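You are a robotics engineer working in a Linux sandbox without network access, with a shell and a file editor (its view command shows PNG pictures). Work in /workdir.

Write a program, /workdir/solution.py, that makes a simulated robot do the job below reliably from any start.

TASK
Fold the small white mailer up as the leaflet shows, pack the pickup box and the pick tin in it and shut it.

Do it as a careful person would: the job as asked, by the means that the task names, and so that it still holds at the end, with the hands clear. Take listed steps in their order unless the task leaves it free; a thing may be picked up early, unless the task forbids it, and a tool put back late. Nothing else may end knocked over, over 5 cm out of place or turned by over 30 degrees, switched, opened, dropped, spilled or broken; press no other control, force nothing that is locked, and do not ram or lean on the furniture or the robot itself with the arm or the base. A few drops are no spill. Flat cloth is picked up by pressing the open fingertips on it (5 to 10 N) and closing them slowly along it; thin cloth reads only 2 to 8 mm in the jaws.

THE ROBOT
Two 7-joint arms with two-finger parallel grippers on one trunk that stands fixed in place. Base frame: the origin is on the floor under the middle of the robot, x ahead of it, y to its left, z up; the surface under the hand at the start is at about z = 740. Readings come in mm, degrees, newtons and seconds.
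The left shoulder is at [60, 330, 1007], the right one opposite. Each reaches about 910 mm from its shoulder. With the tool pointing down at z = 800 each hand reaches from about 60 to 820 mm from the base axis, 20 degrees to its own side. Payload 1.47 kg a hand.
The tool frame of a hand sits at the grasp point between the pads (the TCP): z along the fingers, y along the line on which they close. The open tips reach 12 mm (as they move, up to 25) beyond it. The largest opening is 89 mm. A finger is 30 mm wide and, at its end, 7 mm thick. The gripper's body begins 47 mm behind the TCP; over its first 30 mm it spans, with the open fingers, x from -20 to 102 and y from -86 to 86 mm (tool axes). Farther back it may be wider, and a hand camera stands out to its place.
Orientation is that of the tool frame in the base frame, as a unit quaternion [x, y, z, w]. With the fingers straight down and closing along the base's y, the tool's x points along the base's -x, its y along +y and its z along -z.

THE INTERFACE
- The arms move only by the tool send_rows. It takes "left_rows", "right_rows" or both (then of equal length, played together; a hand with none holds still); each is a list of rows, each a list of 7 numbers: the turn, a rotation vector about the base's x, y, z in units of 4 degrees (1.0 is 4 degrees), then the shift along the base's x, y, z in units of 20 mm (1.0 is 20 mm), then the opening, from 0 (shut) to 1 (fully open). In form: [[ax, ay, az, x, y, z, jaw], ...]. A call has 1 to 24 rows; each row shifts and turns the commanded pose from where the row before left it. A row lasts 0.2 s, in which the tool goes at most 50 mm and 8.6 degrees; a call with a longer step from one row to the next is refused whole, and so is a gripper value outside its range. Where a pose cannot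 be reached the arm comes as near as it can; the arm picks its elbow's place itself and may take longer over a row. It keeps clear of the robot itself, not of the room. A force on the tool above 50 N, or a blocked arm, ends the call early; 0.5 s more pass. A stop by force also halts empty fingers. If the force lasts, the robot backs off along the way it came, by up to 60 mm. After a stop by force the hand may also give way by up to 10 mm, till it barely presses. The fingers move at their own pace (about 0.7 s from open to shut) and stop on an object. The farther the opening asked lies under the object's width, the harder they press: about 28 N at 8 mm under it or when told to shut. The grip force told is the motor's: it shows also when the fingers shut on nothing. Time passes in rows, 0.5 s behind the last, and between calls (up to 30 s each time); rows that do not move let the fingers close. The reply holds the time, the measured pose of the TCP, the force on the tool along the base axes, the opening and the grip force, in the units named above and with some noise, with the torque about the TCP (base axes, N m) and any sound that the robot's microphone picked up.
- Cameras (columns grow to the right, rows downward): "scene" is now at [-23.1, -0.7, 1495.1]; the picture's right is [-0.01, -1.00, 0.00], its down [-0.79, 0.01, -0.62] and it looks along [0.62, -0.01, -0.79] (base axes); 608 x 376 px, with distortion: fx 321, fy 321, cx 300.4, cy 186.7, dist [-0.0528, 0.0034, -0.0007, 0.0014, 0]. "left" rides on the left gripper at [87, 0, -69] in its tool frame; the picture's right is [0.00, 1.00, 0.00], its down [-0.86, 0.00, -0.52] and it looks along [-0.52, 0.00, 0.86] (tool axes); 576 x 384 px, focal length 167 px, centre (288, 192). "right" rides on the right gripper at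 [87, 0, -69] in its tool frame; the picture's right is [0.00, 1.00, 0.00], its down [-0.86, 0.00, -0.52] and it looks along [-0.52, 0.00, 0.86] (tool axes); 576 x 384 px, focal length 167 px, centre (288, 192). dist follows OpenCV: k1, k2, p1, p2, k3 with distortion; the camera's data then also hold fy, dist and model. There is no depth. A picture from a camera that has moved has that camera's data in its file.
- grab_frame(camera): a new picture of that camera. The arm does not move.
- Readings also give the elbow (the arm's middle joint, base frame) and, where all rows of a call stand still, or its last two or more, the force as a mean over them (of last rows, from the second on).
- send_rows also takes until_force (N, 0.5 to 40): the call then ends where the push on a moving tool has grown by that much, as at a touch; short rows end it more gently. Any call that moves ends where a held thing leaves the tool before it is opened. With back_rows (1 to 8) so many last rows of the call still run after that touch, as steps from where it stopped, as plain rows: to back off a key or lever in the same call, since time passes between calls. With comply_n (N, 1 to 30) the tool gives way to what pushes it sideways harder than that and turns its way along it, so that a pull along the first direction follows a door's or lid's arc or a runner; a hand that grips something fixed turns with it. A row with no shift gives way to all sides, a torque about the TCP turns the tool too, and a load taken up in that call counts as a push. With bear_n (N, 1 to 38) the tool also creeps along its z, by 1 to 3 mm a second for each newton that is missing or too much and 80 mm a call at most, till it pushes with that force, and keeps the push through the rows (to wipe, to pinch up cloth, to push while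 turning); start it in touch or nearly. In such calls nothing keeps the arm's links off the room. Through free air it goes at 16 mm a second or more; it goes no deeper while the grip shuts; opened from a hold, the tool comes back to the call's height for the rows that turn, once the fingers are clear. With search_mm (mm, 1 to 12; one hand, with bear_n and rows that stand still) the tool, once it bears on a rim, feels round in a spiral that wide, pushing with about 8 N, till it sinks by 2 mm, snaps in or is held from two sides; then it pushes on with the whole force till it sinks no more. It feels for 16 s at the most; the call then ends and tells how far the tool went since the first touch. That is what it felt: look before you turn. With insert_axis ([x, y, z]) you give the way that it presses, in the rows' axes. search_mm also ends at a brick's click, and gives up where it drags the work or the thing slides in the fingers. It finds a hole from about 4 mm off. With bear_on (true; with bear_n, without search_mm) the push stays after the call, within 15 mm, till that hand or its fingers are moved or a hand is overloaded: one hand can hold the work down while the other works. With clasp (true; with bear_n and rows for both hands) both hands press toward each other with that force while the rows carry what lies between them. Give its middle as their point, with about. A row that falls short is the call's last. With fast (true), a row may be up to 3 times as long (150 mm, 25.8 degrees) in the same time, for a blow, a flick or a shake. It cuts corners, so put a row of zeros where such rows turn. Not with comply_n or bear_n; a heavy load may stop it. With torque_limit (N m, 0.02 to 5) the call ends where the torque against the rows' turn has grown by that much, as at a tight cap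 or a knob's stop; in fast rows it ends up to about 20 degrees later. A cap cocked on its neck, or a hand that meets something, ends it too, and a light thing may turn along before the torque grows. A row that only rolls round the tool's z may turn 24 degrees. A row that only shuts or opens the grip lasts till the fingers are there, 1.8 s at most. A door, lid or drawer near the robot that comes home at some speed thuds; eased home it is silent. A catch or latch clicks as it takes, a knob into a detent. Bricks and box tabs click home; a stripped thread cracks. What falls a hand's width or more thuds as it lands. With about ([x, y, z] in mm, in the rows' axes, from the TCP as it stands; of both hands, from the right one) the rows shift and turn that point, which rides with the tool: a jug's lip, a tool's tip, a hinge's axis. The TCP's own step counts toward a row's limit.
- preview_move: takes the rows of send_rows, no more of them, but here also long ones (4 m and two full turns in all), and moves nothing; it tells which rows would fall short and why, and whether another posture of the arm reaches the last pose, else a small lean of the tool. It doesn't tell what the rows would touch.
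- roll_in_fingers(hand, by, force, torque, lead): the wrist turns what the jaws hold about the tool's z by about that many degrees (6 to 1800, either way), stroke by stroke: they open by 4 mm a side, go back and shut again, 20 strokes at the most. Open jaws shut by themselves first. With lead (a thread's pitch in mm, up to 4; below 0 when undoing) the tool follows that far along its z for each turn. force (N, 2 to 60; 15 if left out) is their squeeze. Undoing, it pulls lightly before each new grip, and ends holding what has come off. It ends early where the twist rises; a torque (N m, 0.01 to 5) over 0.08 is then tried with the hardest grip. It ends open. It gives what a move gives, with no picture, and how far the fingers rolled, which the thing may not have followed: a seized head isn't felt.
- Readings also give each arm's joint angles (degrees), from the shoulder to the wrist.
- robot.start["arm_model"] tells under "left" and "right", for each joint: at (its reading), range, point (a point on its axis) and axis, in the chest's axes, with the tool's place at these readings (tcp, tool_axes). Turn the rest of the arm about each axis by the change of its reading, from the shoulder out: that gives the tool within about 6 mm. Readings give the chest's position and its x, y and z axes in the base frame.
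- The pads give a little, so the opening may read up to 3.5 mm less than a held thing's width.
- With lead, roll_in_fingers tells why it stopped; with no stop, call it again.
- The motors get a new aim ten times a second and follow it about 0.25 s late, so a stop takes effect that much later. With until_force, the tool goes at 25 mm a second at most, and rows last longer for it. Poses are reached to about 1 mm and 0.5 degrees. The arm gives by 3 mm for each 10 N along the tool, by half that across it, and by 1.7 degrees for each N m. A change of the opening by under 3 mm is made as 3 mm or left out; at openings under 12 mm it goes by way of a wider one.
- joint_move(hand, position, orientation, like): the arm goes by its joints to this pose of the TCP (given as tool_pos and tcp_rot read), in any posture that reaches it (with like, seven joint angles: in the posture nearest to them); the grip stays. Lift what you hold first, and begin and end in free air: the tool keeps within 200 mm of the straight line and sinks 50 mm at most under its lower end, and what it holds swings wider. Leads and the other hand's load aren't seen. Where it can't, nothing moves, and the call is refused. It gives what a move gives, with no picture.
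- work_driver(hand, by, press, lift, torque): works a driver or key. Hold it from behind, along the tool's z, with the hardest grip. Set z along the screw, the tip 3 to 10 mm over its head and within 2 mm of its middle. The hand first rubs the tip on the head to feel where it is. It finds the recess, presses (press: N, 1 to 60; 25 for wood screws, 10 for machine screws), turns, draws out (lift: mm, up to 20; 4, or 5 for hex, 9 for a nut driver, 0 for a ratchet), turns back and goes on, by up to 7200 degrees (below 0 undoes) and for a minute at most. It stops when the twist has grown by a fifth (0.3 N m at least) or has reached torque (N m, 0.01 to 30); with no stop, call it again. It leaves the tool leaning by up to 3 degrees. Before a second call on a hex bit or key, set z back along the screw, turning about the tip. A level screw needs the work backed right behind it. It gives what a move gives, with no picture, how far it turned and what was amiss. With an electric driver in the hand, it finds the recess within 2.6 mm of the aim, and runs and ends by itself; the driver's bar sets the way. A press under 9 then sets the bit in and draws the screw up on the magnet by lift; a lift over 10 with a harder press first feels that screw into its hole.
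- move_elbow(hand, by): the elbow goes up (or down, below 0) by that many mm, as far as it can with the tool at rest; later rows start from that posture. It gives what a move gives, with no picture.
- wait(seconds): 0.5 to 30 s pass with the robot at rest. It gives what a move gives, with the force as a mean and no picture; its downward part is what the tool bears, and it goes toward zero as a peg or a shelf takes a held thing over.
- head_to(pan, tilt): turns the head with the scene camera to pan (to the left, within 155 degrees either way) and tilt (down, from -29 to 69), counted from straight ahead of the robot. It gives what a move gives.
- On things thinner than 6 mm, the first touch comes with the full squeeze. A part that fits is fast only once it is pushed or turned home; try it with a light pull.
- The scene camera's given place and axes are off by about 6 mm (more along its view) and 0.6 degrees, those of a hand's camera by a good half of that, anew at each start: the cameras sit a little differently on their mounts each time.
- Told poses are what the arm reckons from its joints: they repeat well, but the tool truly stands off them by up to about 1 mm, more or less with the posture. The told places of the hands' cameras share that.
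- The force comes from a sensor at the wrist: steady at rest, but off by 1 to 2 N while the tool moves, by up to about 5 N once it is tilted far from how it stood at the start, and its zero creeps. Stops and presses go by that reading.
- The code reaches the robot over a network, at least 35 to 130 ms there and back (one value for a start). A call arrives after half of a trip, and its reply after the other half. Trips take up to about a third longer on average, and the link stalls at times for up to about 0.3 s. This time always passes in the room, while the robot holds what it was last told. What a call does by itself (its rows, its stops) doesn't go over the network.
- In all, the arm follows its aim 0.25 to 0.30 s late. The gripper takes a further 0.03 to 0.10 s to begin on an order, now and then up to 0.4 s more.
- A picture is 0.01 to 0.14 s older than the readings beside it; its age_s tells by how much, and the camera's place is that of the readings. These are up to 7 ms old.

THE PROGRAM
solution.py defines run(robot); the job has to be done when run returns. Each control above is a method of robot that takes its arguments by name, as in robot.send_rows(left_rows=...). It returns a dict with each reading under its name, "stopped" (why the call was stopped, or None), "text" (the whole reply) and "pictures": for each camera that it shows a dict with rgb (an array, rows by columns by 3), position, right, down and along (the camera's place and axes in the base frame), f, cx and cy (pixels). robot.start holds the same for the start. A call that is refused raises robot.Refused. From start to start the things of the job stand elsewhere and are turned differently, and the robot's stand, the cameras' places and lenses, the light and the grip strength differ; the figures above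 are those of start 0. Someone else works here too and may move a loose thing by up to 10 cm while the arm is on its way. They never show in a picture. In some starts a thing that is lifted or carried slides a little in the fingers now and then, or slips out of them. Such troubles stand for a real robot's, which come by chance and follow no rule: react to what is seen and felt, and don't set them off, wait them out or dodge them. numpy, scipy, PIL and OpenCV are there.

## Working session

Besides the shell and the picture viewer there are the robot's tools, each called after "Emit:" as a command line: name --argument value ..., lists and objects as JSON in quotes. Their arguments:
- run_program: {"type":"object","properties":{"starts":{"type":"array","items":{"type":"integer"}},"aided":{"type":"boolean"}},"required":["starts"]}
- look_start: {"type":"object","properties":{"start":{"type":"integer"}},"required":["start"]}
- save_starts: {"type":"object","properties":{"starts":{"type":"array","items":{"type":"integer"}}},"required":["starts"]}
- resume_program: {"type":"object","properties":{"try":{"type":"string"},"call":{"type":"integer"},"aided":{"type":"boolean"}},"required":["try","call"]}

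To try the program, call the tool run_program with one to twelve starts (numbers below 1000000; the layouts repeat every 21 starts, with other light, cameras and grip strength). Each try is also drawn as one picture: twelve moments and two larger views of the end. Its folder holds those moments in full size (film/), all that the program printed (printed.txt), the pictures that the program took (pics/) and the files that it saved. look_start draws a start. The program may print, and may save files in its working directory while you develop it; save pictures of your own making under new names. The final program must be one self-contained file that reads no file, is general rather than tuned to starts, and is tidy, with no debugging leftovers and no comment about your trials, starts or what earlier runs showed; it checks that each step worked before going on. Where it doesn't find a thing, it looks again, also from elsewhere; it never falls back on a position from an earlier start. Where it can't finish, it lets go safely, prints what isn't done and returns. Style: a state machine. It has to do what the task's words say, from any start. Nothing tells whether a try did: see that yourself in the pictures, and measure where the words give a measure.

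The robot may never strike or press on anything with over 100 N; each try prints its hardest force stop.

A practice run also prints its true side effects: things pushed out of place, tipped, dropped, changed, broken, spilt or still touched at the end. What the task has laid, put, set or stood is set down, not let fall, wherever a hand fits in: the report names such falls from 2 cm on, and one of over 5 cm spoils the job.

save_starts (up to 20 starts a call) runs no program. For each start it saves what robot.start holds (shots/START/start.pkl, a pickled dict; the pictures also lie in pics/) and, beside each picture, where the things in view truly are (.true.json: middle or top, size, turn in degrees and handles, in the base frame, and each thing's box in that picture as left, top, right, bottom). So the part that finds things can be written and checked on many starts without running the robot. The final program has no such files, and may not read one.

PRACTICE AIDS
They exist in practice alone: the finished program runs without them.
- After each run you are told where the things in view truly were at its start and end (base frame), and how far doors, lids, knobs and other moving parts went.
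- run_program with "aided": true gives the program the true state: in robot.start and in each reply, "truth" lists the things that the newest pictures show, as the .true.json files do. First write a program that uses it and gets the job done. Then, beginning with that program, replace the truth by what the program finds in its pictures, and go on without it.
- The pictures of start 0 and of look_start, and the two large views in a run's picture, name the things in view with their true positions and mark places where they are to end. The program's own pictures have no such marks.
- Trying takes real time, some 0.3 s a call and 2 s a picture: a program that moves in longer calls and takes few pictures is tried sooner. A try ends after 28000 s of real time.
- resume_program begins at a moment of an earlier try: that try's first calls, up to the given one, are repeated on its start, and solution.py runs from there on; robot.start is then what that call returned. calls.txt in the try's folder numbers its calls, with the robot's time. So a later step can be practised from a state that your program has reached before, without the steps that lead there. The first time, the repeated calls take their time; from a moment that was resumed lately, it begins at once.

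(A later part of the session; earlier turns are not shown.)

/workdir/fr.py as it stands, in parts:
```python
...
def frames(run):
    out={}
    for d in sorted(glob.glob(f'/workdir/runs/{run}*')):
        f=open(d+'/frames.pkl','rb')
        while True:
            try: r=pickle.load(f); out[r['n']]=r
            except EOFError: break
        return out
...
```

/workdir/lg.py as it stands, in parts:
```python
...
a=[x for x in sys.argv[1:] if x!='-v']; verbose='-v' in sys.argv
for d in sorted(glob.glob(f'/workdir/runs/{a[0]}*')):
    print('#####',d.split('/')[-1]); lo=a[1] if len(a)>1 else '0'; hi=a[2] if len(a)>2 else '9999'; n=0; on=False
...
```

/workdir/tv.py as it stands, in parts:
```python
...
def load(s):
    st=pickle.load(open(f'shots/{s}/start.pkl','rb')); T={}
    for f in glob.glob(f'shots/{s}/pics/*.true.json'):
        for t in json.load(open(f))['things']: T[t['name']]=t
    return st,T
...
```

```bash
cd /workdir; python3 lg.py 059_start1/ 0 0 >/dev/null; grep -h "^3[6-9] \|^40 " runs/059_start1/log.txt | cut -c1-380; echo; grep -h "^5[4-9] " runs/059_start15/log.txt | cut -c1-380; cat > t.py <<'E'
exec(open('/workdir/fr.py').read())
for run,n in (('059_start1/',40),('059_start15',59),('059_start14',28),('059_start11',34)):
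    f=open(glob.glob('/workdir/runs/'+run.rstrip('/'))[0]+'/rec.pkl','rb')
    while True:
        r=pickle.load(f)
        if r[0]>=n-1:
            d=r[3]; print(run,r[0],*[(h[0],np.array(d[h+'_tool_pos']).round(),np.array(d[h+'_joint angles']).round()) for h in ('left','right')])
        if r[0]==n: print([l for l in d['text'].split('\n') if not l.startswith(('time_s', 'left_', 'right_', 'chest','head'))]); break
E
python3 t.py
```

```text
36 53.7 lift_lid:1144>prise:962  |l -22.3,-0.2,4.7 F-2.4,0.3,17.1 w0.0 |R 248.8,-0.1,104.5 F-0.0,-0.1,-0.2 w70.3 # T=0 B=-0 L=5
37 57.6 lift_lid:1149  |l -22.3,-0.2,4.7 F-2.2,0.4,17.0 w0.0 |R 175.9,0.2,118.0 F0.9,0.8,-0.9 w70.3 # T=4 L=26 B=16
38 59.0 lift_lid:1152  |l -22.2,-0.2,4.7 F-2.1,0.5,17.1 w0.0 |R 177.1,0.2,117.5 F2.0,-1.5,-0.1 w3.3 # M@589,-14,741,-65,0 T=1 L=30 B=23
39 63.6 lift_lid:1156  |l -21.3,-0.3,4.9 F-0.0,0.9,16.2 w0.0 |R 136.4,0.3,156.6 F-1.5,-1.3,-4.0 w3.0 # M@589,-15,742,-65,0 T=-3 F=1 L=10 B=56
40 66.0 lift_lid:1159  |l -21.2,-0.4,4.9 F0.2,0.8,16.1 w0.0 |R 244.8,-0.8,158.6 F-0.2,-0.4,-0.3 w0.0 # M@589,-15,741,-64,0 T=-1 B=43 >> right hand out of reach, approached as far as the arm can: row 6 (row 6: the arm is stretched; short by 18.0 mm and 3.0 degrees)

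54 89.1 lift_lid:1144>prise:956  |l -21.2,1.2,4.7 F-0.2,0.7,19.5 w0.0 |R 233.5,0.4,-2.3 F7.0,2.8,3.6 w71.6 # 
55 93.0 lift_lid:1144>prise:959  |l -21.7,1.0,4.7 F-1.3,0.2,20.3 w0.0 |R 198.4,-1.5,102.2 F6.3,-0.7,3.0 w71.6 # M@444,31,741,-65,0 T=8 L=29 B=7
56 95.4 lift_lid:1144>prise:962  |l -21.7,1.1,4.7 F-0.1,0.6,19.4 w0.0 |R 247.9,-0.3,102.7 F0.0,0.1,-0.1 w69.8 # T=0 B=-0 L=6
57 99.3 lift_lid:1149  |l -21.7,1.1,4.7 F-1.0,0.2,20.8 w0.0 |R 175.6,0.1,115.8 F1.2,0.3,-0.8 w70.6 # T=4 L=27 B=15
58 100.7 lift_lid:1152  |l -21.7,1.1,4.7 F-0.1,0.4,19.6 w0.0 |R 176.6,0.1,116.8 F2.8,-0.7,0.5 w2.9 # T=1 L=31 B=23
59 103.3 lift_lid:1156  |l -21.6,1.0,5.5 F-0.7,0.1,20.9 w0.0 |R -4.9,0.5,169.3 F3.8,2.4,-3.9 w2.9 # M@444,31,744,-65,2 T=-14 F=2 B=100 L=12 >> right hand out of reach, approached as far as the arm can: row 10 (row 10: the arm would meet the other arm; short by 8.0 mm and 1.0 degrees)
059_start1/ 39 ('l', array([573.,  16., 764.]), array([-12.,  43.,  40., 122.,   2.,  -2.,  38.])) ('r', array([ 652., -149.,  918.]), array([ -4.,  40.,  17.,  73.,  17.,  77., -20.]))
059_start1/ 40 ('l', array([573.,  16., 764.]), array([-12.,  43.,  40., 122.,   2.,  -2.,  38.])) ('r', array([ 699., -251.,  917.]), array([ -9.,  72.,  18.,  19.,  19., 108., -23.]))
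['right hand out of reach, approached as far as the arm can: row 6 (row 6: the arm is stretched; short by 18.0 mm and 3.0 degrees)', "right joints allow a turn about the tool's z of: [200.0, -160.0]"]
059_start15 58 ('l', array([429.,  64., 764.]), array([  3.,  19.,  33., 137., 117.,   9., -59.])) ('r', array([ 526., -141.,  876.]), array([ 18.,  21., -10., 109.,  41.,  69., -40.]))
059_start15 59 ('l', array([429.,  64., 765.]), array([  2.,  19.,  33., 137., 117.,   9., -58.])) ('r', array([441.,  40., 933.]), array([ 48.,  16.,  -1., 102., -10.,  66.,  27.]))
['right hand out of reach, approached as far as the arm can: row 10 (row 10: the arm would meet the other arm; short by 8.0 mm and 1.0 degrees)', "right joints allow a turn about the tool's z of: [40.0, -30.0]"]
059_start14 27 ('l', array([680., 131., 763.]), array([ 12.,  50.,   9.,  79.,  -9.,  52., -71.])) ('r', array([389.,   9., 764.]), array([ -26.,   74.,   83.,  121.,  -80.,   76., -172.]))
059_start14 28 ('l', array([665., 146., 764.]), array([ 11.,  46.,   7.,  86.,  -8.,  49., -66.])) ('r', array([388.,  -1., 764.]), array([ -28.,   91.,   91.,  123.,  -90.,   91., -176.]))
['right hand out of reach, approached as far as the arm can: row 3 (row 3: joint 7 at its end (1 is at the shoulder); short by 5.0 mm and 2.0 degrees)', "left joints allow a turn about the tool's z of: [130.0, -270.0]", "right joints allow a turn about the tool's z of: [350.0, 0.0]"]Traceback (most recent call last):
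  File "/workdir/lg.py", line 6, in <module>
    for l in open(d+'/log.txt'):
             ~~~~^^^^^^^^^^^^^^
NotADirectoryError: [Errno 20] Not a directory: '/workdir/runs/059_start1/calls.txt/log.txt'
Traceback (most recent call last):
  File "/workdir/t.py", line 7, in <module>
    d=r[3]; print(run,r[0],*[(h[0],np.array(d[h+'_tool_pos']).round(),np.array(d[h+'_joint angles']).round()) for h in ('left','right')])
                                            ~^^^^^^^^^^^^^^^
KeyError: 'left_tool_pos'
```

```bash
cd /workdir; sed -i "s|glob.glob(f'/workdir/runs/{a\[0\]}\*')|glob.glob(f'/workdir/runs/{a[0]}'+('' if 'start' in a[0] else '*'))|" lg.py; sed -i "s|glob.glob(f'/workdir/runs/{run}\*')|glob.glob(f'/workdir/runs/{run}'+('' if 'start' in run else '*'))|" fr.py; grep -h "^\(4[0-5]\) " runs/059_start1/log.txt | cut -c1-250; grep -h "^\(6[0-3]\) " runs/059_start15/log.txt | cut -c1-250; echo; for s in 3 4 2; do grep -h "front_wall:[0-9]*>prise" runs/059_start$s/log.txt | sed 's/front_wall:[0-9]*>//' | cut -c1-170; echo; done; grep -h "front_wall:[0-9]*>prise" runs/048_start16/log.txt | sed 's/front_wall:[0-9]*>//' | cut -c1-170
```

```text
40 66.0 lift_lid:1159  |l -21.2,-0.4,4.9 F0.2,0.8,16.1 w0.0 |R 244.8,-0.8,158.6 F-0.2,-0.4,-0.3 w0.0 # M@589,-15,741,-64,0 T=-1 B=43 >> right hand out of reach, approached as far as the arm can: row 6 (row 6: the arm is stretched; short by 18.0 mm an
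41 68.5 let_go:941  |L -73.9,-1.2,78.4 F0.2,0.2,0.0 w11.8 # L=10
42 70.3 let_go:941  |R 248.9,-2.1,164.1 F-0.2,-0.1,-0.1 w69.9 #  >> right hand out of reach, approached as far as the arm can: row 3 (row 3: the arm is stretched; short by 9.0 mm and 0.0 degrees)
43 72.5 lift_lid:1139  |L -59.9,59.5,150.5 F0.5,0.1,-0.2 w0.0 |R 200.2,-40.5,149.7 F0.0,-0.2,-0.2 w0.0 # M@588,-12,741,-65,0
44 72.5 locate:1592>locate:893 left # 
45 72.5 locate:1592>locate:893 right # 
60 105.6 let_go:941  |L -74.7,0.9,78.6 F1.9,1.0,2.1 w11.9 # M@425,70,741,-64,0 T=-4 L=19 F=1 B=84
61 108.0 let_go:941  |R -25.7,-0.3,261.7 F0.0,0.3,0.0 w69.8 # M@395,130,741,-73,0 B=44 L=12 T=0
62 110.0 lift_lid:1139  |L -60.6,60.8,150.0 F-0.6,-0.7,0.3 w0.0 |R 197.1,-40.9,149.5 F0.7,0.0,-0.1 w0.0 # 
63 110.0 locate:1592>locate:893 left # 

59 93.5 prise:952  |L -109.3,27.1,10.4 F-0.3,0.0,-0.1 w30.0 |r 19.3,23.9,1.9 F7.4,0.4,21.9 w0.0 # 
60 95.9 prise:955  |L -95.6,27.8,3.7 F-8.1,2.9,-0.3 w31.6 |r 19.2,23.9,1.9 F7.4,0.1,22.1 w0.0 # 
61 96.7 prise:956  |L -95.3,27.7,3.7 F-10.5,4.6,1.6 w31.9 |r 19.2,23.9,1.9 F7.5,0.2,22.2 w0.0 # 
62 97.5 prise:956  |L -95.3,27.8,3.7 F-10.6,5.1,2.9 w31.9 |r 19.2,23.8,1.9 F7.5,0.2,22.0 w0.0 # 
63 100.3 prise:959  |L -78.3,23.3,40.4 F-13.9,-0.5,-5.2 w27.6 |r 20.4,24.3,1.9 F11.4,-2.5,23.0 w0.0 # M@537,35,741,-64,0 B=73 F=0
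64 101.9 prise:962  |L -112.5,27.7,45.3 F0.4,0.3,-0.1 w30.0 |r 19.4,24.3,2.0 F7.6,-0.0,21.9 w0.0 # M@537,36,741,-64,0
81 130.8 prise:952  |L -109.7,28.3,11.4 F0.3,0.1,0.2 w30.0 |r 19.2,24.8,2.0 F6.4,1.5,21.5 w0.0 # 
82 133.2 prise:955  |L -96.1,27.7,4.6 F-7.8,2.8,0.0 w31.2 |r 19.2,24.8,2.0 F6.6,1.1,21.9 w0.0 # 
83 134.0 prise:956  |L -95.8,27.6,4.5 F-9.0,4.3,0.5 w31.6 |r 19.2,24.8,2.0 F6.4,1.1,21.9 w0.0 # 
84 134.8 prise:956  |L -95.7,27.6,4.3 F-10.1,5.3,2.0 w31.6 |r 19.2,24.8,2.0 F6.5,1.1,22.0 w0.0 # 
85 137.6 prise:959  |L -78.1,21.7,41.3 F-13.1,-0.3,-6.1 w27.6 |r 19.4,24.6,2.0 F10.0,-1.9,22.7 w0.0 # 
86 139.2 prise:962  |L -112.4,26.9,46.1 F0.3,0.2,-0.2 w30.0 |r 19.5,24.6,1.8 F6.4,0.9,22.0 w0.0 # 

78 129.6 prise:952  |L -109.4,27.1,12.3 F0.1,-0.0,0.1 w29.9 |r 21.5,25.8,2.8 F5.0,1.3,21.2 w0.0 # 
79 131.8 prise:955  |L -95.9,28.0,4.5 F-7.0,1.3,-0.9 w31.3 |r 21.4,25.8,2.8 F5.3,0.9,21.4 w0.0 # F=2
80 132.7 prise:956  |L -95.8,28.0,4.5 F-8.4,3.0,-0.3 w31.5 |r 21.4,25.8,2.8 F5.1,1.0,21.5 w0.0 # 
81 133.5 prise:956  |L -95.8,27.6,3.8 F-8.6,4.0,-0.3 w31.5 |r 21.5,25.8,2.8 F5.2,1.2,21.3 w0.0 # 
82 134.3 prise:956  |L -95.8,26.8,3.5 F-9.2,5.0,0.0 w31.5 |r 21.6,25.6,2.8 F5.5,0.6,21.6 w0.0 # F=1
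83 135.1 prise:956  |L -95.8,26.7,3.5 F-9.0,5.3,2.7 w31.5 |r 21.6,25.6,2.8 F5.5,0.6,21.5 w0.0 # 
84 137.9 prise:959  |L -77.2,22.6,42.9 F-9.7,-0.1,-4.6 w28.1 |r 21.7,25.5,2.7 F8.2,-0.7,22.3 w0.0 # B=73 F=0
85 139.5 prise:962  |L -112.6,27.7,46.3 F0.2,0.0,-0.4 w29.9 |r 21.4,25.6,2.9 F6.1,0.3,21.6 w0.0 # 
103 171.9 prise:952  |L -110.1,27.9,11.8 F0.6,-0.3,0.1 w29.9 |r 21.9,23.7,2.7 F6.6,1.2,21.3 w0.0 # 
104 174.1 prise:955  |L -95.9,27.4,4.2 F-5.8,0.4,-0.1 w31.3 |r 21.8,23.7,2.7 F6.5,1.5,20.6 w0.0 # 
105 174.9 prise:956  |L -95.6,27.4,4.4 F-7.6,1.9,0.0 w31.5 |r 21.8,23.7,2.7 F6.5,1.4,21.1 w0.0 # 
106 175.7 prise:956  |L -95.4,27.4,4.6 F-9.2,4.2,-0.1 w31.5 |r 21.8,23.7,2.7 F6.4,1.2,21.1 w0.0 # M@443,1,741,-64,0 F=1
107 176.5 prise:956  |L -95.2,27.4,4.2 F-8.9,4.7,0.5 w31.5 |r 21.9,23.7,2.7 F6.7,0.9,21.3 w0.0 # 
108 177.3 prise:956  |L -95.4,27.4,3.6 F-9.5,4.7,2.1 w31.5 |r 21.9,23.6,2.7 F6.6,1.2,21.1 w0.0 # F=-0
109 180.2 prise:959  |L -76.6,23.3,43.1 F-10.1,-0.4,-4.0 w28.1 |r 21.9,23.7,2.9 F8.7,-0.1,22.0 w0.0 # 
110 181.8 prise:962  |L -113.9,27.9,45.6 F0.2,0.0,-0.1 w29.9 |r 21.6,23.7,2.8 F5.7,1.4,21.1 w0.0 # 

71 118.4 prise:952  |L -109.1,27.1,10.0 F0.1,-0.4,-0.1 w30.0 |r 20.5,25.3,3.2 F5.1,-0.1,23.1 w0.0 # 
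72 120.7 prise:955  |L -96.4,27.3,3.8 F-9.5,1.7,1.8 w31.6 |r 20.6,25.3,3.2 F5.2,-0.2,23.0 w0.0 # 
73 121.6 prise:956  |L -96.3,27.2,3.7 F-10.5,1.6,2.3 w32.0 |r 20.6,25.3,3.2 F5.3,0.0,22.9 w0.0 # 
74 124.5 prise:959  |L -77.7,26.1,43.3 F-12.7,1.3,-4.0 w27.6 |r 21.2,25.5,3.0 F9.6,-3.8,24.5 w0.0 # M@486,66,741,-64,0 B=73 F=14 ro=1
75 126.1 prise:962  |L -112.1,26.8,44.9 F0.1,-0.4,-0.2 w30.0 |r 21.0,25.5,3.1 F6.2,-1.3,23.2 w0.0 # 

75 120.1 prise:934  |L -111.4,28.4,13.4 F-0.3,-0.2,-0.1 w29.9 |r 20.7,24.1,3.4 F5.3,-0.4,23.5 w0.0 # 
76 122.3 prise:937  |L -97.5,28.3,4.4 F-7.5,1.1,-0.3 w31.2 |r 20.7,24.1,3.4 F5.6,-0.2,23.3 w0.0 # 
77 123.2 prise:938  |L -97.1,28.4,4.8 F-11.1,1.3,-0.3 w31.7 |r 20.8,24.1,3.4 F5.7,-0.3,23.4 w0.0 # 
78 125.6 prise:940  |L -76.3,27.9,47.4 F-8.6,-0.1,-3.4 w28.3 |r 20.9,24.2,3.5 F7.1,-0.9,22.5 w0.0 # B=74 F=14 L=-20
79 126.8 prise:943  |L -114.0,28.7,47.5 F-0.5,-0.2,-0.3 w29.9 |r 20.8,24.2,3.4 F5.6,-0.2,23.4 w0.0 # 
```

```bash
cd /workdir; python3 lg.py 059_start2 FRONT_WALL 173 | sed 's/[a-z_]*:[0-9]*>//' | cut -c1-175 | tail -n +9
```

```text
80 front_wall:1189  |L -110,-50,99 F0.0,-0,-0 w40.0 |R 11,25,267 F-0,-0,-0 # M@483,66,-64,0
===== SQUARE_UP after call 80 rbe=-15 L=-18 B=73 F=80 lbe=-15 rfe=-32 lfe=-32
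   locate: err -0.3,-7.0,-0.2 before 0.2,2.5,-0.5
84 grip_front_wall:1196  |L -54,42,21 F-0,-0,0 w2.8 # M@483,66,742,-64,0 F=90 B=71
85 square_up:1212  |L 6,-37,21 F-0,-0,0 w2.8 # M@500,6,742,0,0 B=68 lbe=-14 rbe=-14
86 leave_front_wall:1204  |L -54,42,90 F-0,0,-0 w30.0 # M@500,6,0,0 F=80
===== RIGHT_EARS after call 86 rbe=-14 L=-18 B=68 F=80 lbe=-14 rfe=-32 lfe=-32
   locate: err 0.4,0.1,-0.1 before 0.0,-6.0,0.0
   locate: err -0.2,-0.0,0.1 before 0.4,0.1,-0.1
99 ears:1234  |hF1,-1,20 |R 27,-71,20 F-0,-0,0 # rbe=138 B=77
100 ears:1234  |hF1,-1,20 |R 37,-64,21 F-1,-0,0 # rbe=152 B=69
101 ears:1237  |hF1,-1,20 |R 0,-170,101 F-1,0,0.0 # rbe=77
102 ears:1234  |hF1,-1,20 |R -37,-63,19 F1,-0,-0 # rfe=157 rbe=98 F=79 B=78
103 ears:1237  |hF1,-1,20 |R 0,-170,101 F-0,0,0 # M@500,7,0,0 B=69 rbe=77 rfe=80
104 ears:1239  |L -0,90,128 F-0,-0,-0 |R -1,-150,150 F-0,0,-0 # M@498,8,0,0
   locate: err 0.0,-0.3,0.0 before 1.8,-2.0,0.1
===== LEFT_EARS after call 105 rbe=77 L=-18 B=69 F=79 lbe=-14 rfe=80 lfe=-32
   locate: err 0.1,0.1,0.0 before 0.0,-0.3,0.0
   locate: err -0.6,0.5,-0.2 before 0.1,0.1,0.0
120 ears:1234  |L 28,71,18 F-0,1,0 |hF0,2,21 # lbe=139 B=74
121 ears:1234  |L 37,65,18 F-1,1,-0 |hF0,2,21 # lbe=153 B=68
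122 ears:1237  |L -0,170,99 F-0,-0,0.0 |hF0,2,21 # lbe=78
123 ears:1234  |L -38,63,17 F-0,0,2 |hF-0,0,22 # lfe=156 lbe=109 F=74 B=80
124 ears:1237  |L -1,170,98 F-0,0,-0 |hF-0,1,21 # B=68 lbe=78 lfe=79
125 ears:1239  |L -0,150,148 F-0,0,-0 |R -1,-90,130 F-0,0,0 # M@496,6,0,0
   locate: err -0.2,0.0,-0.2 before 1.4,2.5,-0.2
===== LEFT_WALL after call 126 rbe=77 L=-18 B=68 F=74 lbe=78 rfe=80 lfe=79
   locate: err 0.1,-0.2,-0.1 before -0.2,0.0,-0.2
134 grip_front_wall:1196  |R -54,-42,23 F-1,0,2.8 w2.8 # M@496,6,742,0,0 F=90
   locate: err -0.2,-0.2,0.1 before 0.1,-0.2,-0.1
137 raise_side_wall:1262  |L -1,202,12 F-0,-0,-0 |R -53,-46,30 F-1,1,5 w2.8 # M@496,4,755,0,9 ro=9
138 raise_side_wall:1264  |L 0,79,92 F-1,3,0 |R -52,-43,23 F-1,-1,8 w3.2 # M@497,4,742,0,0 li=12 lt=26 lo=90 lfe=90 lbe=92 ro=1
139 raise_side_wall:1266  |L -1,69,91 F0.0,2,0 |hF-2,-2,8 # li=10 lt=30
141 raise_side_wall:1270  |L -0,77,79 F-0,2,1 w50.4 |hF-1,-1,8 # li=12 lt=50 lbe=96
142 leave_front_wall:1204  |R -54,-67,85 F-1,0,-0 w30.0 # M@497,0,0,0 li=10 lt=53 ro=0
143 left_wall:1306  |R -1,-150,149 F-1,0,0 w87.6 # M@497,-1,0,0 lt=54 lbe=96 F=89
   locate: err 0.4,-0.4,-0.1 before -1.2,6.8,0.1
145 left_wall:1308  |R 3,-85,43 F-1,-0,7 w90.4 # li=10 lbe=94 F=90
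146 left_wall:1309  |R -1,-85,47 F-0,0,7 w52.8 # lt=54 rfe=79 lbe=90 F=92
147 roll_inner_wall:1275  |L -1,75,6 F-1,-1,-0 w29.6 |hF-0,0,6 # M@497,-2,742,0,0 li=87 lo=88 lt=72 rfe=80 F=91 B=91
148 roll_inner_wall:1278  |L -0,83,7 F-0,-2,-1 w12.8 |hF-0,-0,6 # M@497,-3,743,0,1 lo=90 li=108 lt=70 rfe=81 rbe=78 ro=1
149 roll_inner_wall:1280  |L -0,85,10 F-1,-0,-2 w10.4 |hF-0,-0,6 # M@497,-1,745,0,2 li=111 lt=69 rfe=80 rbe=77 ro=2
150 roll_inner_wall:1284  |L -6,87,4 F2,-0,4 w10.0 |hF-1,1,6 # M@494,0,2,0 rfe=76 rbe=72 ro=1
151 roll_inner_wall:1284  |L -6,87,4 F4,-2,13 w10.0 |hF-1,1,6 # M@494,1,2,0
161 roll_inner_wall:1285  |L -7,87,4 F2,0,8 w10.0 |hF-1,0,6 # li=112 lt=68 rfe=76 rbe=71
162 roll_inner_wall:1286  |L -7,86,4 F-0,-1,1 w14.4 |hF-1,0,6 # li=111 lt=66
163 roll_inner_wall:1287  |L -0,81,92 F1,1,-5 w23.2 |hF-2,0,4 # M@495,5,805,0,19 li=116 lt=64 rfe=49 rbe=51 ro=7 F=86 B=84
164 roll_inner_wall:1289  |L -0,81,85 F0,1,-3 w19.2 # M@495,2,804,0,15 li=111 lt=69 rfe=43 rbe=49 F=85 B=82 >> stopped in row 1 (right hand): the held thing left the tool
165 roll_inner_wall:1289  |L 0,80,71 F-0,2,-3 w16.8 |R -3,-86,43 F-1,-1,3 w49.6 # M@496,-1,796,0,11 li=110 lt=70 rfe=49 rbe=55
166 roll_inner_wall:1289  |L -7,82,51 F3,-2,-4 w10.4 |hF-4,3,4 # M@491,-3,786,1,2 rfe=56 rbe=60
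167 roll_inner_wall:1289  |L -11,83,45 F4,-2,-2 w10.0 |hF-6,4,1 # M@487,-3,782,2,1 li=111 lt=69 rbe=59 rfe=59
168 roll_inner_wall:1289  |L -16,83,38 F4,-1,-1 w9.6 |hF-5,2,1 # M@483,-3,776,2,1 rbe=46 rfe=62
169 roll_inner_wall:1289  |L -21,85,31 F3,0,-2 w9.6 |hF-4,1,1 # M@477,-2,769,2,1 li=112 lt=68 rbe=32
170 roll_inner_wall:1289  |L -26,86,25 F4,-1,-0 w9.6 |hF-5,2,0 # M@473,0,764,2,1 rbe=17 ro=5 rw=-2
!!!!! SETBACK the fingers did not come to bear on the mailer
171 let_go:941  |L -27,88,113 F2,-4,-8 w27.6 |hF-3,5,8 # M@470,17,819,2,23 lt=60 ro=2 rbe=0 rfe=52 rt=1 ri=1 F=84
172 let_go:941  |R -2,-83,138 F-1,1,0 w62.0 # M@466,11,830,-2,17 li=107 rfe=62 rbe=-5 F=83 ro=4 B=81 L=-21
===== LEFT_WALL after call 172 rbe=-5 L=-21 B=81 F=83 lbe=90 ro=4 rfe=62 lfe=90 li=107 lt=60 lo=90 rw=-2 rt=1 ri=1
```

```bash
cd /workdir; cat tab.py; python3 tab.py 059_start2 146 163; python3 lg.py 055 LEFT_WALL PACK_BOX | grep roll_inner | sed 's/[a-z_]*:[0-9]*>//' | cut -c1-165
```

```text
"""tab.py RUN from to: the tab's place in the side wall's plane"""
import sys,glob,pickle,math,numpy as np
def recs(d):
    f=open(d+'/rec.pkl','rb'); out=[]
    while True:
        try: out.append(pickle.load(f))
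        except EOFError: return out
def tab(o,t,i):
    w,z=88.2,1.5
    for L,a in ((59,o),(6.9,o+t),(59.9,o+t+i)):
        w+=L*math.cos(math.radians(a)); z+=L*math.sin(math.radians(a))
    return w,z
if __name__=='__main__':
  for d in sorted(glob.glob(f'/workdir/runs/{sys.argv[1]}*')):
    print(d); A={}
    for n,name,kw,r in recs(d):
        for t in r.get('truth') or []:
            if 'now' in t: A[t['name'].replace('small white mailer ','')]=t['now']
        if not int(sys.argv[2])<=n<=int(sys.argv[3]): continue
        for s in ('left','right'):
            v=[A.get(f'{s} {k}',0) for k in ('outer wall','wall top','inner wall')]
            if v[2]>70 and f'{s}_rows' in kw:
                print(n,s,'o %.1f t %.1f i %.1f'%tuple(v),'tab w %.2f z %.2f'%tab(*v),'F',np.round(r[s+'_contact_force']),'w',r[s+'_width'],'ears %.1f %.1f'%(A.get(s+' front ear',0),A.get(s+' back ear',0)),'F/B %.1f %.1f'%(A['front wall'],A['back wall']),'CLICK'*('click' in r['text']))
/workdir/runs/059_start2
147 left o 88.3 t 72.5 i 87.2 tab w 61.00 z 7.20 F [-1. -1. -0.] w 29.6 ears 89.4 89.4 F/B 91.4 91.4 
148 left o 89.8 t 69.5 i 107.5 tab w 78.61 z 3.13 F [-0. -2. -1.] w 12.8 ears 89.5 89.5 F/B 91.4 91.4 
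149 left o 90.0 t 68.6 i 111.2 tab w 81.57 z 3.12 F [-1. -0. -2.] w 10.4 ears 89.5 89.5 F/B 91.4 91.4 
150 left o 90.0 t 68.5 i 111.5 tab w 81.78 z 3.13 F [ 2. -0.  4.] w 10.0 ears 89.6 89.6 F/B 91.4 91.4 
151 left o 90.0 t 68.5 i 111.5 tab w 81.78 z 3.13 F [ 4. -2. 13.] w 10.0 ears 89.6 89.6 F/B 91.4 91.4 
152 left o 90.0 t 68.5 i 111.5 tab w 81.78 z 3.13 F [ 5. -2. 12.] w 10.0 ears 89.6 89.6 F/B 91.4 91.4 
153 left o 90.0 t 68.5 i 111.5 tab w 81.78 z 3.13 F [ 2. -1. 16.] w 10.0 ears 89.6 89.6 F/B 91.4 91.4 
154 left o 90.0 t 68.5 i 111.5 tab w 81.78 z 3.13 F [ 4. -2. 21.] w 10.4 ears 89.6 89.6 F/B 91.4 91.4 
155 left o 90.0 t 68.5 i 111.5 tab w 81.78 z 3.13 F [ 3. -2. 23.] w 10.4 ears 89.6 89.6 F/B 91.4 91.4 
156 left o 90.0 t 68.5 i 111.5 tab w 81.78 z 3.13 F [ 3. -2. 23.] w 10.4 ears 89.6 89.6 F/B 91.4 91.4 
157 left o 90.0 t 68.5 i 111.5 tab w 81.78 z 3.13 F [ 0. -1. 26.] w 10.4 ears 89.6 89.6 F/B 91.4 91.4 
158 left o 90.0 t 68.4 i 111.6 tab w 81.78 z 3.14 F [ 5. -2. 31.] w 10.4 ears 89.6 89.6 F/B 91.4 91.4 
159 left o 90.0 t 68.3 i 111.6 tab w 81.68 z 3.15 F [ 2. -1. 31.] w 10.4 ears 89.6 89.6 F/B 91.4 91.4 
160 left o 90.0 t 68.3 i 111.7 tab w 81.79 z 3.15 F [ 2. -2. 32.] w 10.4 ears 89.6 89.6 F/B 91.4 91.4 
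161 left o 90.1 t 67.8 i 112.1 tab w 81.70 z 3.20 F [2. 0. 8.] w 10.0 ears 89.6 89.6 F/B 91.4 91.4 
162 left o 89.9 t 65.6 i 111.3 tab w 78.68 z 3.55 F [-0. -1.  1.] w 14.4 ears 89.5 89.5 F/B 91.4 91.4 
163 left o 90.2 t 63.8 i 115.9 tab w 81.69 z 3.62 F [ 1.  1. -5.] w 23.2 ears 89.7 89.7 F/B 86.0 84.5 
131 roll_inner_wall:1255  |L -0,75,9 F0,-1,3 w29.5 |hF1,0,8 # M@497,-52,-1,0 li=60 lt=99 B=91
132 roll_inner_wall:1258  |L -0,81,10 F0,-2,5 w16.5 |hF1,0,8 # li=99 lo=89 lt=73 F=91
133 roll_inner_wall:1260  |L -0,84,11 F-0,-1,-1 w9.2 |hF-0,-0,8 # M@497,-52,742,-1,0 li=110 lo=90 lt=70 rfe=76 rbe=75
134 roll_inner_wall:1264  |L -2,85,10 F5,-3,9 w9.5 |hF0,1,8 # M@496,-51,0,0 lt=70
135 roll_inner_wall:1264  |L -2,85,10 F3,-1,15 w9.5 |hF0,1,7 # li=109 rbe=74
136 roll_inner_wall:1264  |L -2,85,10 F3,-3,14 w9.5 |hF0,1,7 # lt=71
137 roll_inner_wall:1264  |L -2,85,10 F1,-1,16 w9.5 |hF0,1,7 # li=108
138 roll_inner_wall:1264  |L -2,85,9 F5,-2,22 w9.5 |hF0,1,7 # li=107 lt=73
139 roll_inner_wall:1264  |L -2,85,9 F2,-3,23 w9.5 |hF1,1,7 # li=105 lt=75
140 roll_inner_wall:1264  |L -2,85,8 F2,0,25 w9.5 |hF0,1,7 # li=100 lt=80 >> heard: click, click
142 roll_inner_wall:1266  |L -4,86,6 F-0,0,0 w13.5 |hF-0,1,8 # M@496,-51,742,0,0 li=99
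143 roll_inner_wall:1267  |L -0,80,94 F-0,0,0 |hF0,0,8 # L=-18
145 roll_inner_wall:1269  |L -1,80,62 F3,-1,18 |hF0,1,7 # M@496,-51,0,0 lt=94 rfe=75 li=86
146 roll_inner_wall:1269  |L -1,80,62 F1,-1,19 |hF0,1,7 # lt=95 li=86
147 roll_inner_wall:1270  |L 0,90,110 F-0,0,1 |hF0,1,7 # M@496,-51,742,0,0 lt=94
164 roll_inner_wall:1255  |hF-2,2,6 |R -0,-75,8 F-0,1,4 w29.5 # M@494,-51,-1,0 ri=60 rt=99 B=88
165 roll_inner_wall:1258  |R 0,-82,9 F-0,2,6 w16.8 # ri=99 ro=89 rt=74
166 roll_inner_wall:1260  |hF-1,1,5 |R -0,-86,9.2 F1,1,-3 w9.2 # M@494,-52,742,-1,0 ri=108 rt=72
167 roll_inner_wall:1264  |hF-2,1,6 |R -2,-86,8 F5,2,7 w9.5 # M@493,-52,-2,0
168 roll_inner_wall:1264  |hF-1,-0,5 |R -2,-86,8 F6,2,11 w9.5 # ri=107 rt=73
170 roll_inner_wall:1264  |hF-1,0,5 |R -2,-86,8 F3,1,14 w9.5 # ri=106 rt=74
171 roll_inner_wall:1264  |hF-1,0,5 |R -2,-86,8 F4,1,21 w9.5 # ri=101 rt=79
172 roll_inner_wall:1264  |hF-1,-0,4 |R -2,-86,7 F4,3,22 w9.5 # ri=100 rt=80 B=88 >> heard: click, click
176 roll_inner_wall:1266  |hF-0,-1,4 |R -2,-86,7 F0,1,0 w13.5 # M@494,-52,742,-1,0 ri=98
179 roll_inner_wall:1269  |hF0,-1,4 |R -1,-81,61 F4,2,18 # M@494,-52,-1,0 rt=94 ri=87
180 roll_inner_wall:1269  |hF0,-2,5 |R -1,-80,61 F2,1,19 # rt=95 ri=86
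181 roll_inner_wall:1270  |hF-0,-1,5 |R 0,-90,108 F0,1,0 # M@494,-52,742,-1,0 rt=94
```

```bash
cd /workdir; python3 tab.py 055 132 142 | cut -c1-100; python3 tab.py 055 165 176 | cut -c1-100; for r in 037 038 052 053 054; do ls -d runs/$r*; python3 tab.py $r 0 400 | awk '$12>79.5' | cut -c1-100 | head -14; done
```

```text
/workdir/runs/055_start0
132 left o 89.3 t 73.1 i 99.2 tab w 73.59 z 3.32 F [ 0. -2.  5.] w 16.5 ears 89.5 89.5 F/B 91.1 91.0
133 left o 90.0 t 69.5 i 110.5 tab w 81.74 z 3.02 F [-0. -1. -1.] w 9.2 ears 89.5 89.5 F/B 91.3 91.3
134 left o 90.0 t 70.2 i 109.9 tab w 81.81 z 2.94 F [ 5. -3.  9.] w 9.5 ears 89.5 89.5 F/B 91.3 91.3
135 left o 90.0 t 70.8 i 109.3 tab w 81.79 z 2.87 F [ 3. -1. 15.] w 9.5 ears 89.5 89.5 F/B 91.3 91.3
136 left o 89.9 t 71.3 i 108.9 tab w 81.88 z 2.82 F [ 3. -3. 14.] w 9.5 ears 89.5 89.5 F/B 91.3 91.3
137 left o 89.9 t 71.7 i 108.5 tab w 81.86 z 2.78 F [ 1. -1. 16.] w 9.5 ears 89.5 89.5 F/B 91.3 91.3
138 left o 89.9 t 73.3 i 106.9 tab w 81.80 z 2.59 F [ 5. -2. 22.] w 9.5 ears 89.5 89.5 F/B 91.3 91.3
139 left o 89.8 t 75.1 i 105.1 tab w 81.74 z 2.40 F [ 2. -3. 23.] w 9.5 ears 89.5 89.5 F/B 91.3 91.3
140 left o 89.7 t 80.2 i 100.2 tab w 81.82 z 1.81 F [ 2.  0. 25.] w 9.5 ears 89.5 89.5 F/B 91.3 91.3
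141 left o 89.7 t 80.3 i 100.1 tab w 81.82 z 1.80 F [ 1. -1.  3.] w 9.5 ears 89.5 89.5 F/B 91.3 91.3
142 left o 89.6 t 80.7 i 98.8 tab w 80.87 z 1.77 F [0. 0. 0.] w 13.5 ears 89.5 89.5 F/B 91.3 91.2 
/workdir/runs/055_start0
165 right o 89.3 t 73.5 i 98.6 tab w 73.37 z 3.31 F [-0.  2.  6.] w 16.8 ears 89.4 89.4 F/B 90.1 87.
166 right o 89.9 t 71.8 i 108.3 tab w 81.75 z 2.77 F [ 1.  1. -3.] w 9.2 ears 89.5 89.5 F/B 90.1 87.
167 right o 89.9 t 72.3 i 107.8 tab w 81.73 z 2.71 F [5. 2. 7.] w 9.5 ears 89.5 89.5 F/B 90.1 87.4 
168 right o 89.9 t 73.0 i 107.2 tab w 81.81 z 2.63 F [ 6.  2. 11.] w 9.5 ears 89.5 89.5 F/B 90.1 87.
169 right o 89.9 t 73.5 i 106.7 tab w 81.80 z 2.57 F [ 3.  1. 15.] w 9.5 ears 89.5 89.5 F/B 90.1 87.
170 right o 89.8 t 74.0 i 106.2 tab w 81.78 z 2.52 F [ 3.  1. 14.] w 9.5 ears 89.5 89.5 F/B 90.1 87.
171 right o 89.7 t 79.2 i 101.1 tab w 81.74 z 1.93 F [ 4.  1. 21.] w 9.5 ears 89.5 89.5 F/B 90.1 87.
172 right o 89.7 t 80.4 i 100.0 tab w 81.82 z 1.79 F [ 4.  2. 22.] w 9.5 ears 89.5 89.5 F/B 90.1 88.
173 right o 89.7 t 80.6 i 99.8 tab w 81.81 z 1.76 F [ 3.  0. 24.] w 9.5 ears 89.5 89.5 F/B 90.1 88.9
174 right o 89.7 t 80.7 i 99.7 tab w 81.81 z 1.75 F [ 1.  0. 24.] w 9.5 ears 89.5 89.5 F/B 90.1 88.9
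175 right o 89.7 t 80.8 i 99.6 tab w 81.81 z 1.74 F [1. 2. 5.] w 9.5 ears 89.5 89.5 F/B 90.1 88.9 
176 right o 89.6 t 80.8 i 98.4 tab w 80.55 z 1.76 F [0. 1. 0.] w 13.5 ears 89.5 89.5 F/B 90.2 89.1 
runs/037_start16
runs/038_start16
runs/052_start0
136 left o 89.4 t 72.2 i 101.0 tab w 74.56 z 3.27 F [-0. -0.  2.] w 15.5 ears 89.5 89.4 F/B 91.3 89.
137 left o 89.4 t 71.8 i 101.8 tab w 74.99 z 3.27 F [ 1. -1.  5.] w 15.2 ears 89.5 89.5 F/B 91.4 90.
138 left o 90.0 t 69.5 i 110.5 tab w 81.74 z 3.02 F [0. 0. 6.] w 9.2 ears 89.5 89.5 F/B 91.4 90.7 
139 left o 90.0 t 69.6 i 110.5 tab w 81.84 z 3.01 F [ 3. -1.  7.] w 9.2 ears 89.5 89.5 F/B 91.4 90.7
140 left o 90.0 t 69.7 i 110.4 tab w 81.83 z 2.99 F [ 2. -1. 12.] w 9.2 ears 89.5 89.5 F/B 91.4 90.7
141 left o 90.0 t 69.9 i 110.1 tab w 81.72 z 2.97 F [ 4. -2. 14.] w 9.2 ears 89.5 89.5 F/B 91.4 90.7
142 left o 90.0 t 70.4 i 109.7 tab w 81.80 z 2.91 F [ 6. -3. 16.] w 9.2 ears 89.5 89.5 F/B 91.4 90.7
143 left o 89.7 t 78.1 i 102.2 tab w 81.76 z 2.06 F [ 7. -4. 18.] w 9.2 ears 89.5 89.5 F/B 91.3 90.8
144 left o 89.7 t 78.5 i 101.9 tab w 81.86 z 2.01 F [ 8. -3. 23.] w 9.2 ears 89.5 89.5 F/B 91.3 90.8
145 left o 89.7 t 78.8 i 101.5 tab w 81.75 z 1.97 F [10. -5. 24.] w 9.2 ears 89.5 89.5 F/B 91.3 90.8
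146 left o 89.7 t 79.4 i 101.0 tab w 81.84 z 1.90 F [11. -5. 28.] w 9.2 ears 89.5 89.5 F/B 91.3 90.8
147 left o 89.8 t 80.1 i 100.3 tab w 81.82 z 1.81 F [-1.  1.  1.] w 9.2 ears 89.5 89.5 F/B 91.3 90.9
148 left o 89.6 t 80.0 i 99.2 tab w 80.57 z 1.86 F [0. 0. 0.] w 40.5 ears 89.5 89.5 F/B 91.3 90.9 
150 left o 89.6 t 80.0 i 99.2 tab w 80.57 z 1.86 F [-0.  0.  0.] w 0.0 ears 89.5 89.5 F/B 91.1 90.8 
runs/053_start0
135 left o 89.4 t 72.3 i 100.8 tab w 74.45 z 3.28 F [ 0. -5.  5.] w 15.5 ears 89.5 89.5 F/B 91.3 90.
136 left o 90.0 t 70.4 i 109.7 tab w 81.80 z 2.91 F [-0. -3.  5.] w 9.2 ears 89.5 89.5 F/B 91.3 90.7
137 left o 90.0 t 70.8 i 109.4 tab w 81.89 z 2.87 F [ 7. -2. 19.] w 9.2 ears 89.5 89.5 F/B 91.3 90.7
138 left o 89.9 t 71.1 i 109.0 tab w 81.78 z 2.85 F [ 4. -4. 21.] w 9.2 ears 89.5 89.5 F/B 91.3 90.7
139 left o 89.9 t 71.6 i 108.6 tab w 81.86 z 2.79 F [ 3. -2. 22.] w 9.2 ears 89.5 89.5 F/B 91.3 90.7
140 left o 89.9 t 72.3 i 107.9 tab w 81.84 z 2.71 F [ 2. -1. 24.] w 9.2 ears 89.5 89.5 F/B 91.3 90.7
141 left o 89.9 t 73.1 i 107.1 tab w 81.81 z 2.62 F [-1.  0.  5.] w 9.2 ears 89.5 89.5 F/B 91.3 90.7
142 left o 89.7 t 74.7 i 104.4 tab w 80.61 z 2.47 F [-0.  0.  0.] w 14.0 ears 89.5 89.5 F/B 91.3 90.
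143 left o 89.8 t 75.6 i 104.7 tab w 81.83 z 2.34 F [-2. -1.  0.] w 9.2 ears 89.5 89.5 F/B 91.3 90.6
144 left o 89.8 t 75.8 i 104.5 tab w 81.83 z 2.32 F [ 7. -3. 18.] w 9.2 ears 89.5 89.5 F/B 91.3 90.6
145 left o 89.8 t 76.1 i 104.2 tab w 81.82 z 2.28 F [ 3. -3. 22.] w 9.2 ears 89.5 89.5 F/B 91.3 90.6
146 left o 89.8 t 76.4 i 103.9 tab w 81.81 z 2.25 F [ 3. -2. 22.] w 9.2 ears 89.5 89.5 F/B 91.3 90.6
147 left o 89.8 t 76.9 i 103.4 tab w 81.80 z 2.19 F [ 4. -1. 24.] w 9.2 ears 89.5 89.5 F/B 91.3 90.6
148 left o 89.8 t 77.5 i 102.9 tab w 81.88 z 2.12 F [-2.  0.  3.] w 9.2 ears 89.5 89.5 F/B 91.3 90.6
runs/054_start0
129 left o 89.4 t 72.7 i 100.1 tab w 74.12 z 3.27 F [-1. -4.  6.] w 16.0 ears 89.5 89.5 F/B 91.3 91.
130 left o 90.0 t 69.1 i 111.0 tab w 81.86 z 3.06 F [ 1. -3.  0.] w 9.2 ears 89.5 89.5 F/B 91.4 91.4
131 left o 90.0 t 69.2 i 110.9 tab w 81.85 z 3.05 F [-4.  1. 14.] w 9.2 ears 89.5 89.5 F/B 91.4 91.4
132 left o 89.7 t 69.6 i 106.5 tab w 77.67 z 3.20 F [ 0. -2.  0.] w 12.8 ears 89.5 89.5 F/B 91.4 91.
133 left o 89.7 t 69.6 i 106.6 tab w 77.77 z 3.19 F [0. 0. 4.] w 13.2 ears 89.5 89.5 F/B 91.4 91.4 
134 left o 90.0 t 68.7 i 111.3 tab w 81.77 z 3.11 F [-0.  0. -2.] w 9.5 ears 89.6 89.6 F/B 91.4 91.3
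135 left o 90.0 t 69.6 i 110.5 tab w 81.84 z 3.01 F [ 2. -1.  1.] w 9.2 ears 89.5 89.5 F/B 91.4 91.3
136 left o 90.0 t 69.6 i 109.9 tab w 81.21 z 3.01 F [ 2. -0.  3.] w 12.5 ears 89.5 89.5 F/B 91.4 91.
137 left o 89.9 t 69.5 i 109.4 tab w 80.59 z 3.04 F [1. 1. 3.] w 12.5 ears 89.5 89.5 F/B 91.4 91.3 
138 left o 89.9 t 69.6 i 109.3 tab w 80.59 z 3.03 F [0. 0. 0.] w 39.5 ears 89.5 89.5 F/B 91.4 91.3 
139 left o 89.9 t 69.7 i 109.2 tab w 80.58 z 3.02 F [-0.  0.  0.] w 0.0 ears 89.5 89.5 F/B 91.4 91.3
140 left o 89.9 t 69.7 i 109.2 tab w 80.58 z 3.02 F [-0.  1.  0.] w 0.0 ears 89.5 89.5 F/B 91.4 91.3
141 left o 89.8 t 70.8 i 108.2 tab w 80.64 z 2.90 F [ 4. -1. 21.] w 0.0 ears 89.5 89.5 F/B 91.4 91.3
142 left o 89.8 t 70.9 i 108.0 tab w 80.53 z 2.90 F [ 4.  1. 22.] w 0.0 ears 89.5 89.5 F/B 91.4 91.3Traceback (most recent call last):
  File "/workdir/tab.py", line 16, in <module>
    for n,name,kw,r in recs(d):
        ^^^^^^^^^^^
ValueError: not enough values to unpack (expected 4, got 3)
Traceback (most recent call last):
  File "/workdir/tab.py", line 16, in <module>
    for n,name,kw,r in recs(d):
        ^^^^^^^^^^^
ValueError: not enough values to unpack (expected 4, got 3)
```

```bash
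cd /workdir; cat > t.py <<'E'
import glob,pickle,re,collections
C=collections.Counter(); ex={}
for p in sorted(glob.glob('runs/*/rec.pkl')):
    f=open(p,'rb')
    while True:
        try: r=pickle.load(f)
        except Exception: break
        d=r[-1]
        if not isinstance(d,dict): continue
        for l in d.get('text','').split('\n'):
            if l.startswith(('time_s','left_','right_','chest','head pan','left joints','right joints','stops so far')): continue
            k=re.sub(r'-?[\d.]+','#',l)[:260]; C[k]+=1
            kw=r[-2] if isinstance(r[-2],dict) else {}
            ex[k]=(p[5:16],r[0],d.get('stopped') and 'STOPPED',len(kw.get('left_rows') or kw.get('right_rows') or []),re.findall(r'row (\d+)',l))
for k,n in C.most_common(40): print(n,k,ex[k])
E
python3 t.py; grep -h "front_wall:[0-9]*>crease" runs/059_start2/log.txt runs/048*/log.txt | sed 's/front_wall:[0-9]*>//' | cut -c1-170
```

```text
550  ('045_start16', {'left': array([459.16960305, 143.        , 959.08055398]), 'right': array([ 575.89568475, -169.80467838,  869.64061671])}, None, 0, [])
426 taken ('059_start4/', 102, None, 0, [])
6 stopped in row # (right hand): the held thing left the tool; the commanded pose is now the measured one ('059_start2/', 164, 'STOPPED', 2, ['1'])
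5 stopped in row # (left hand): the force on the tool passed its limit at # N (the readings are from after the stop); the commanded pose is now the measured one ('059_start3/', 43, 'STOPPED', 16, ['16'])
5 stopped in row # (left hand): the force on the tool changed by as much as was asked; the commanded pose now lies on the row's line, as far along as the tool got ('059_start4/', 36, 'STOPPED', 4, ['4'])
5 heard: click, click ('055_start0/', 172, None, 1, [])
3 stopped in row # (right hand): the force on the tool changed by as much as was asked; the commanded pose now lies on the row's line, as far along as the tool got ('059_start11', 25, 'STOPPED', 4, ['4'])
2 stopped in row # (left hand): the held thing left the tool; the commanded pose is now the measured one ('048_start16', 156, 'STOPPED', 5, ['5'])
2 right hand out of reach, approached as far as the arm can: row # (row #: the arm is stretched; short by # mm and # degrees) ('059_start1/', 42, None, 8, ['3', '3'])
2 right hand out of reach, approached as far as the arm can: row # (row #: joint # at its end (# is at the shoulder); short by # mm and # degrees) ('059_start14', 37, None, 14, ['5', '5'])
1 stopped in row # (right hand): the force on the tool passed its limit at # N (the readings are from after the stop); the commanded pose is now the measured one ('046_start16', 56, 'STOPPED', 1, ['1'])
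1 left hand out of reach, approached as far as the arm can: row # (row #: the arm is stretched; short by # mm and # degrees) ('057_start0/', 255, None, 24, ['13', '13'])
1 right hand out of reach, approached as far as the arm can: row # (row #: the arm would meet the other arm; short by # mm and # degrees) ('059_start15', 59, None, 18, ['10', '10'])
77 132.9 crease:969  |L -18.3,-50.0,26.0 F-14.8,-3.9,17.2 w0.0 |r 20.9,25.6,3.1 F6.0,-0.6,22.5 w0.0 # F=146 rfe=-22 ro=0 lfe=-22
78 134.0 crease:972  |L -14.5,-50.0,19.8 F-11.1,-1.9,13.8 w0.0 |r 20.9,25.6,3.1 F6.1,-0.9,22.9 w0.0 # rfe=-59 F=156 lfe=-59
79 136.3 crease:974  |L -119.5,-50.8,39.5 F0.6,0.1,-0.5 w0.0 |r 20.8,25.6,3.1 F6.2,-1.1,22.9 w0.0 # F=80 rfe=-32 lfe=-32
61 95.7 crease:950  |L -19.9,-49.1,26.8 F-15.7,-1.7,15.4 w0.0 |r 23.5,25.6,3.0 F6.5,0.9,21.4 w0.0 # F=146 rfe=-23 lfe=-23
62 96.8 crease:953  |L -16.3,-48.9,20.8 F-12.1,-1.8,13.5 w0.0 |r 23.5,25.5,3.0 F6.7,0.8,21.2 w0.0 # rfe=-57 F=156 lfe=-57
63 99.0 crease:955  |L -120.8,-49.3,41.5 F-0.7,-0.1,0.3 w0.0 |r 23.4,25.6,3.0 F6.6,0.9,21.3 w0.0 # F=80 rfe=-30 lfe=-30
81 133.3 crease:950  |L -18.6,-48.9,27.6 F-12.3,-2.4,13.7 w0.0 |r 20.8,24.3,3.4 F5.4,0.3,22.5 w0.0 # F=145 rfe=-21 lfe=-21
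82 134.3 crease:953  |L -14.9,-49.1,21.8 F-11.0,-2.4,13.6 w0.0 |r 20.8,24.3,3.4 F5.5,0.4,22.9 w0.0 # rfe=-53 F=154 lfe=-53
83 136.7 crease:955  |L -121.2,-49.4,42.1 F-2.1,-0.8,-0.1 w0.0 |r 20.7,24.3,3.4 F5.5,0.6,22.4 w0.0 # F=79 rfe=-28 lfe=-28
82 134.6 crease:950  |L -18.7,-48.8,28.3 F-11.9,0.3,10.9 w0.0 |r 19.5,25.6,2.8 F6.1,1.1,22.0 w0.0 # F=145 rfe=-20 lfe=-20
83 135.6 crease:953  |L -16.1,-48.8,24.7 F-11.5,-0.9,14.8 w0.0 |r 19.5,25.6,2.8 F6.7,0.9,22.4 w0.0 # F=150 rfe=-39 lfe=-39
84 138.5 crease:955  |L -120.7,-49.2,42.2 F-0.1,0.2,0.7 w0.0 |r 19.4,25.5,2.8 F6.5,0.2,23.1 w0.0 # F=78 rfe=-19 lfe=-19
```

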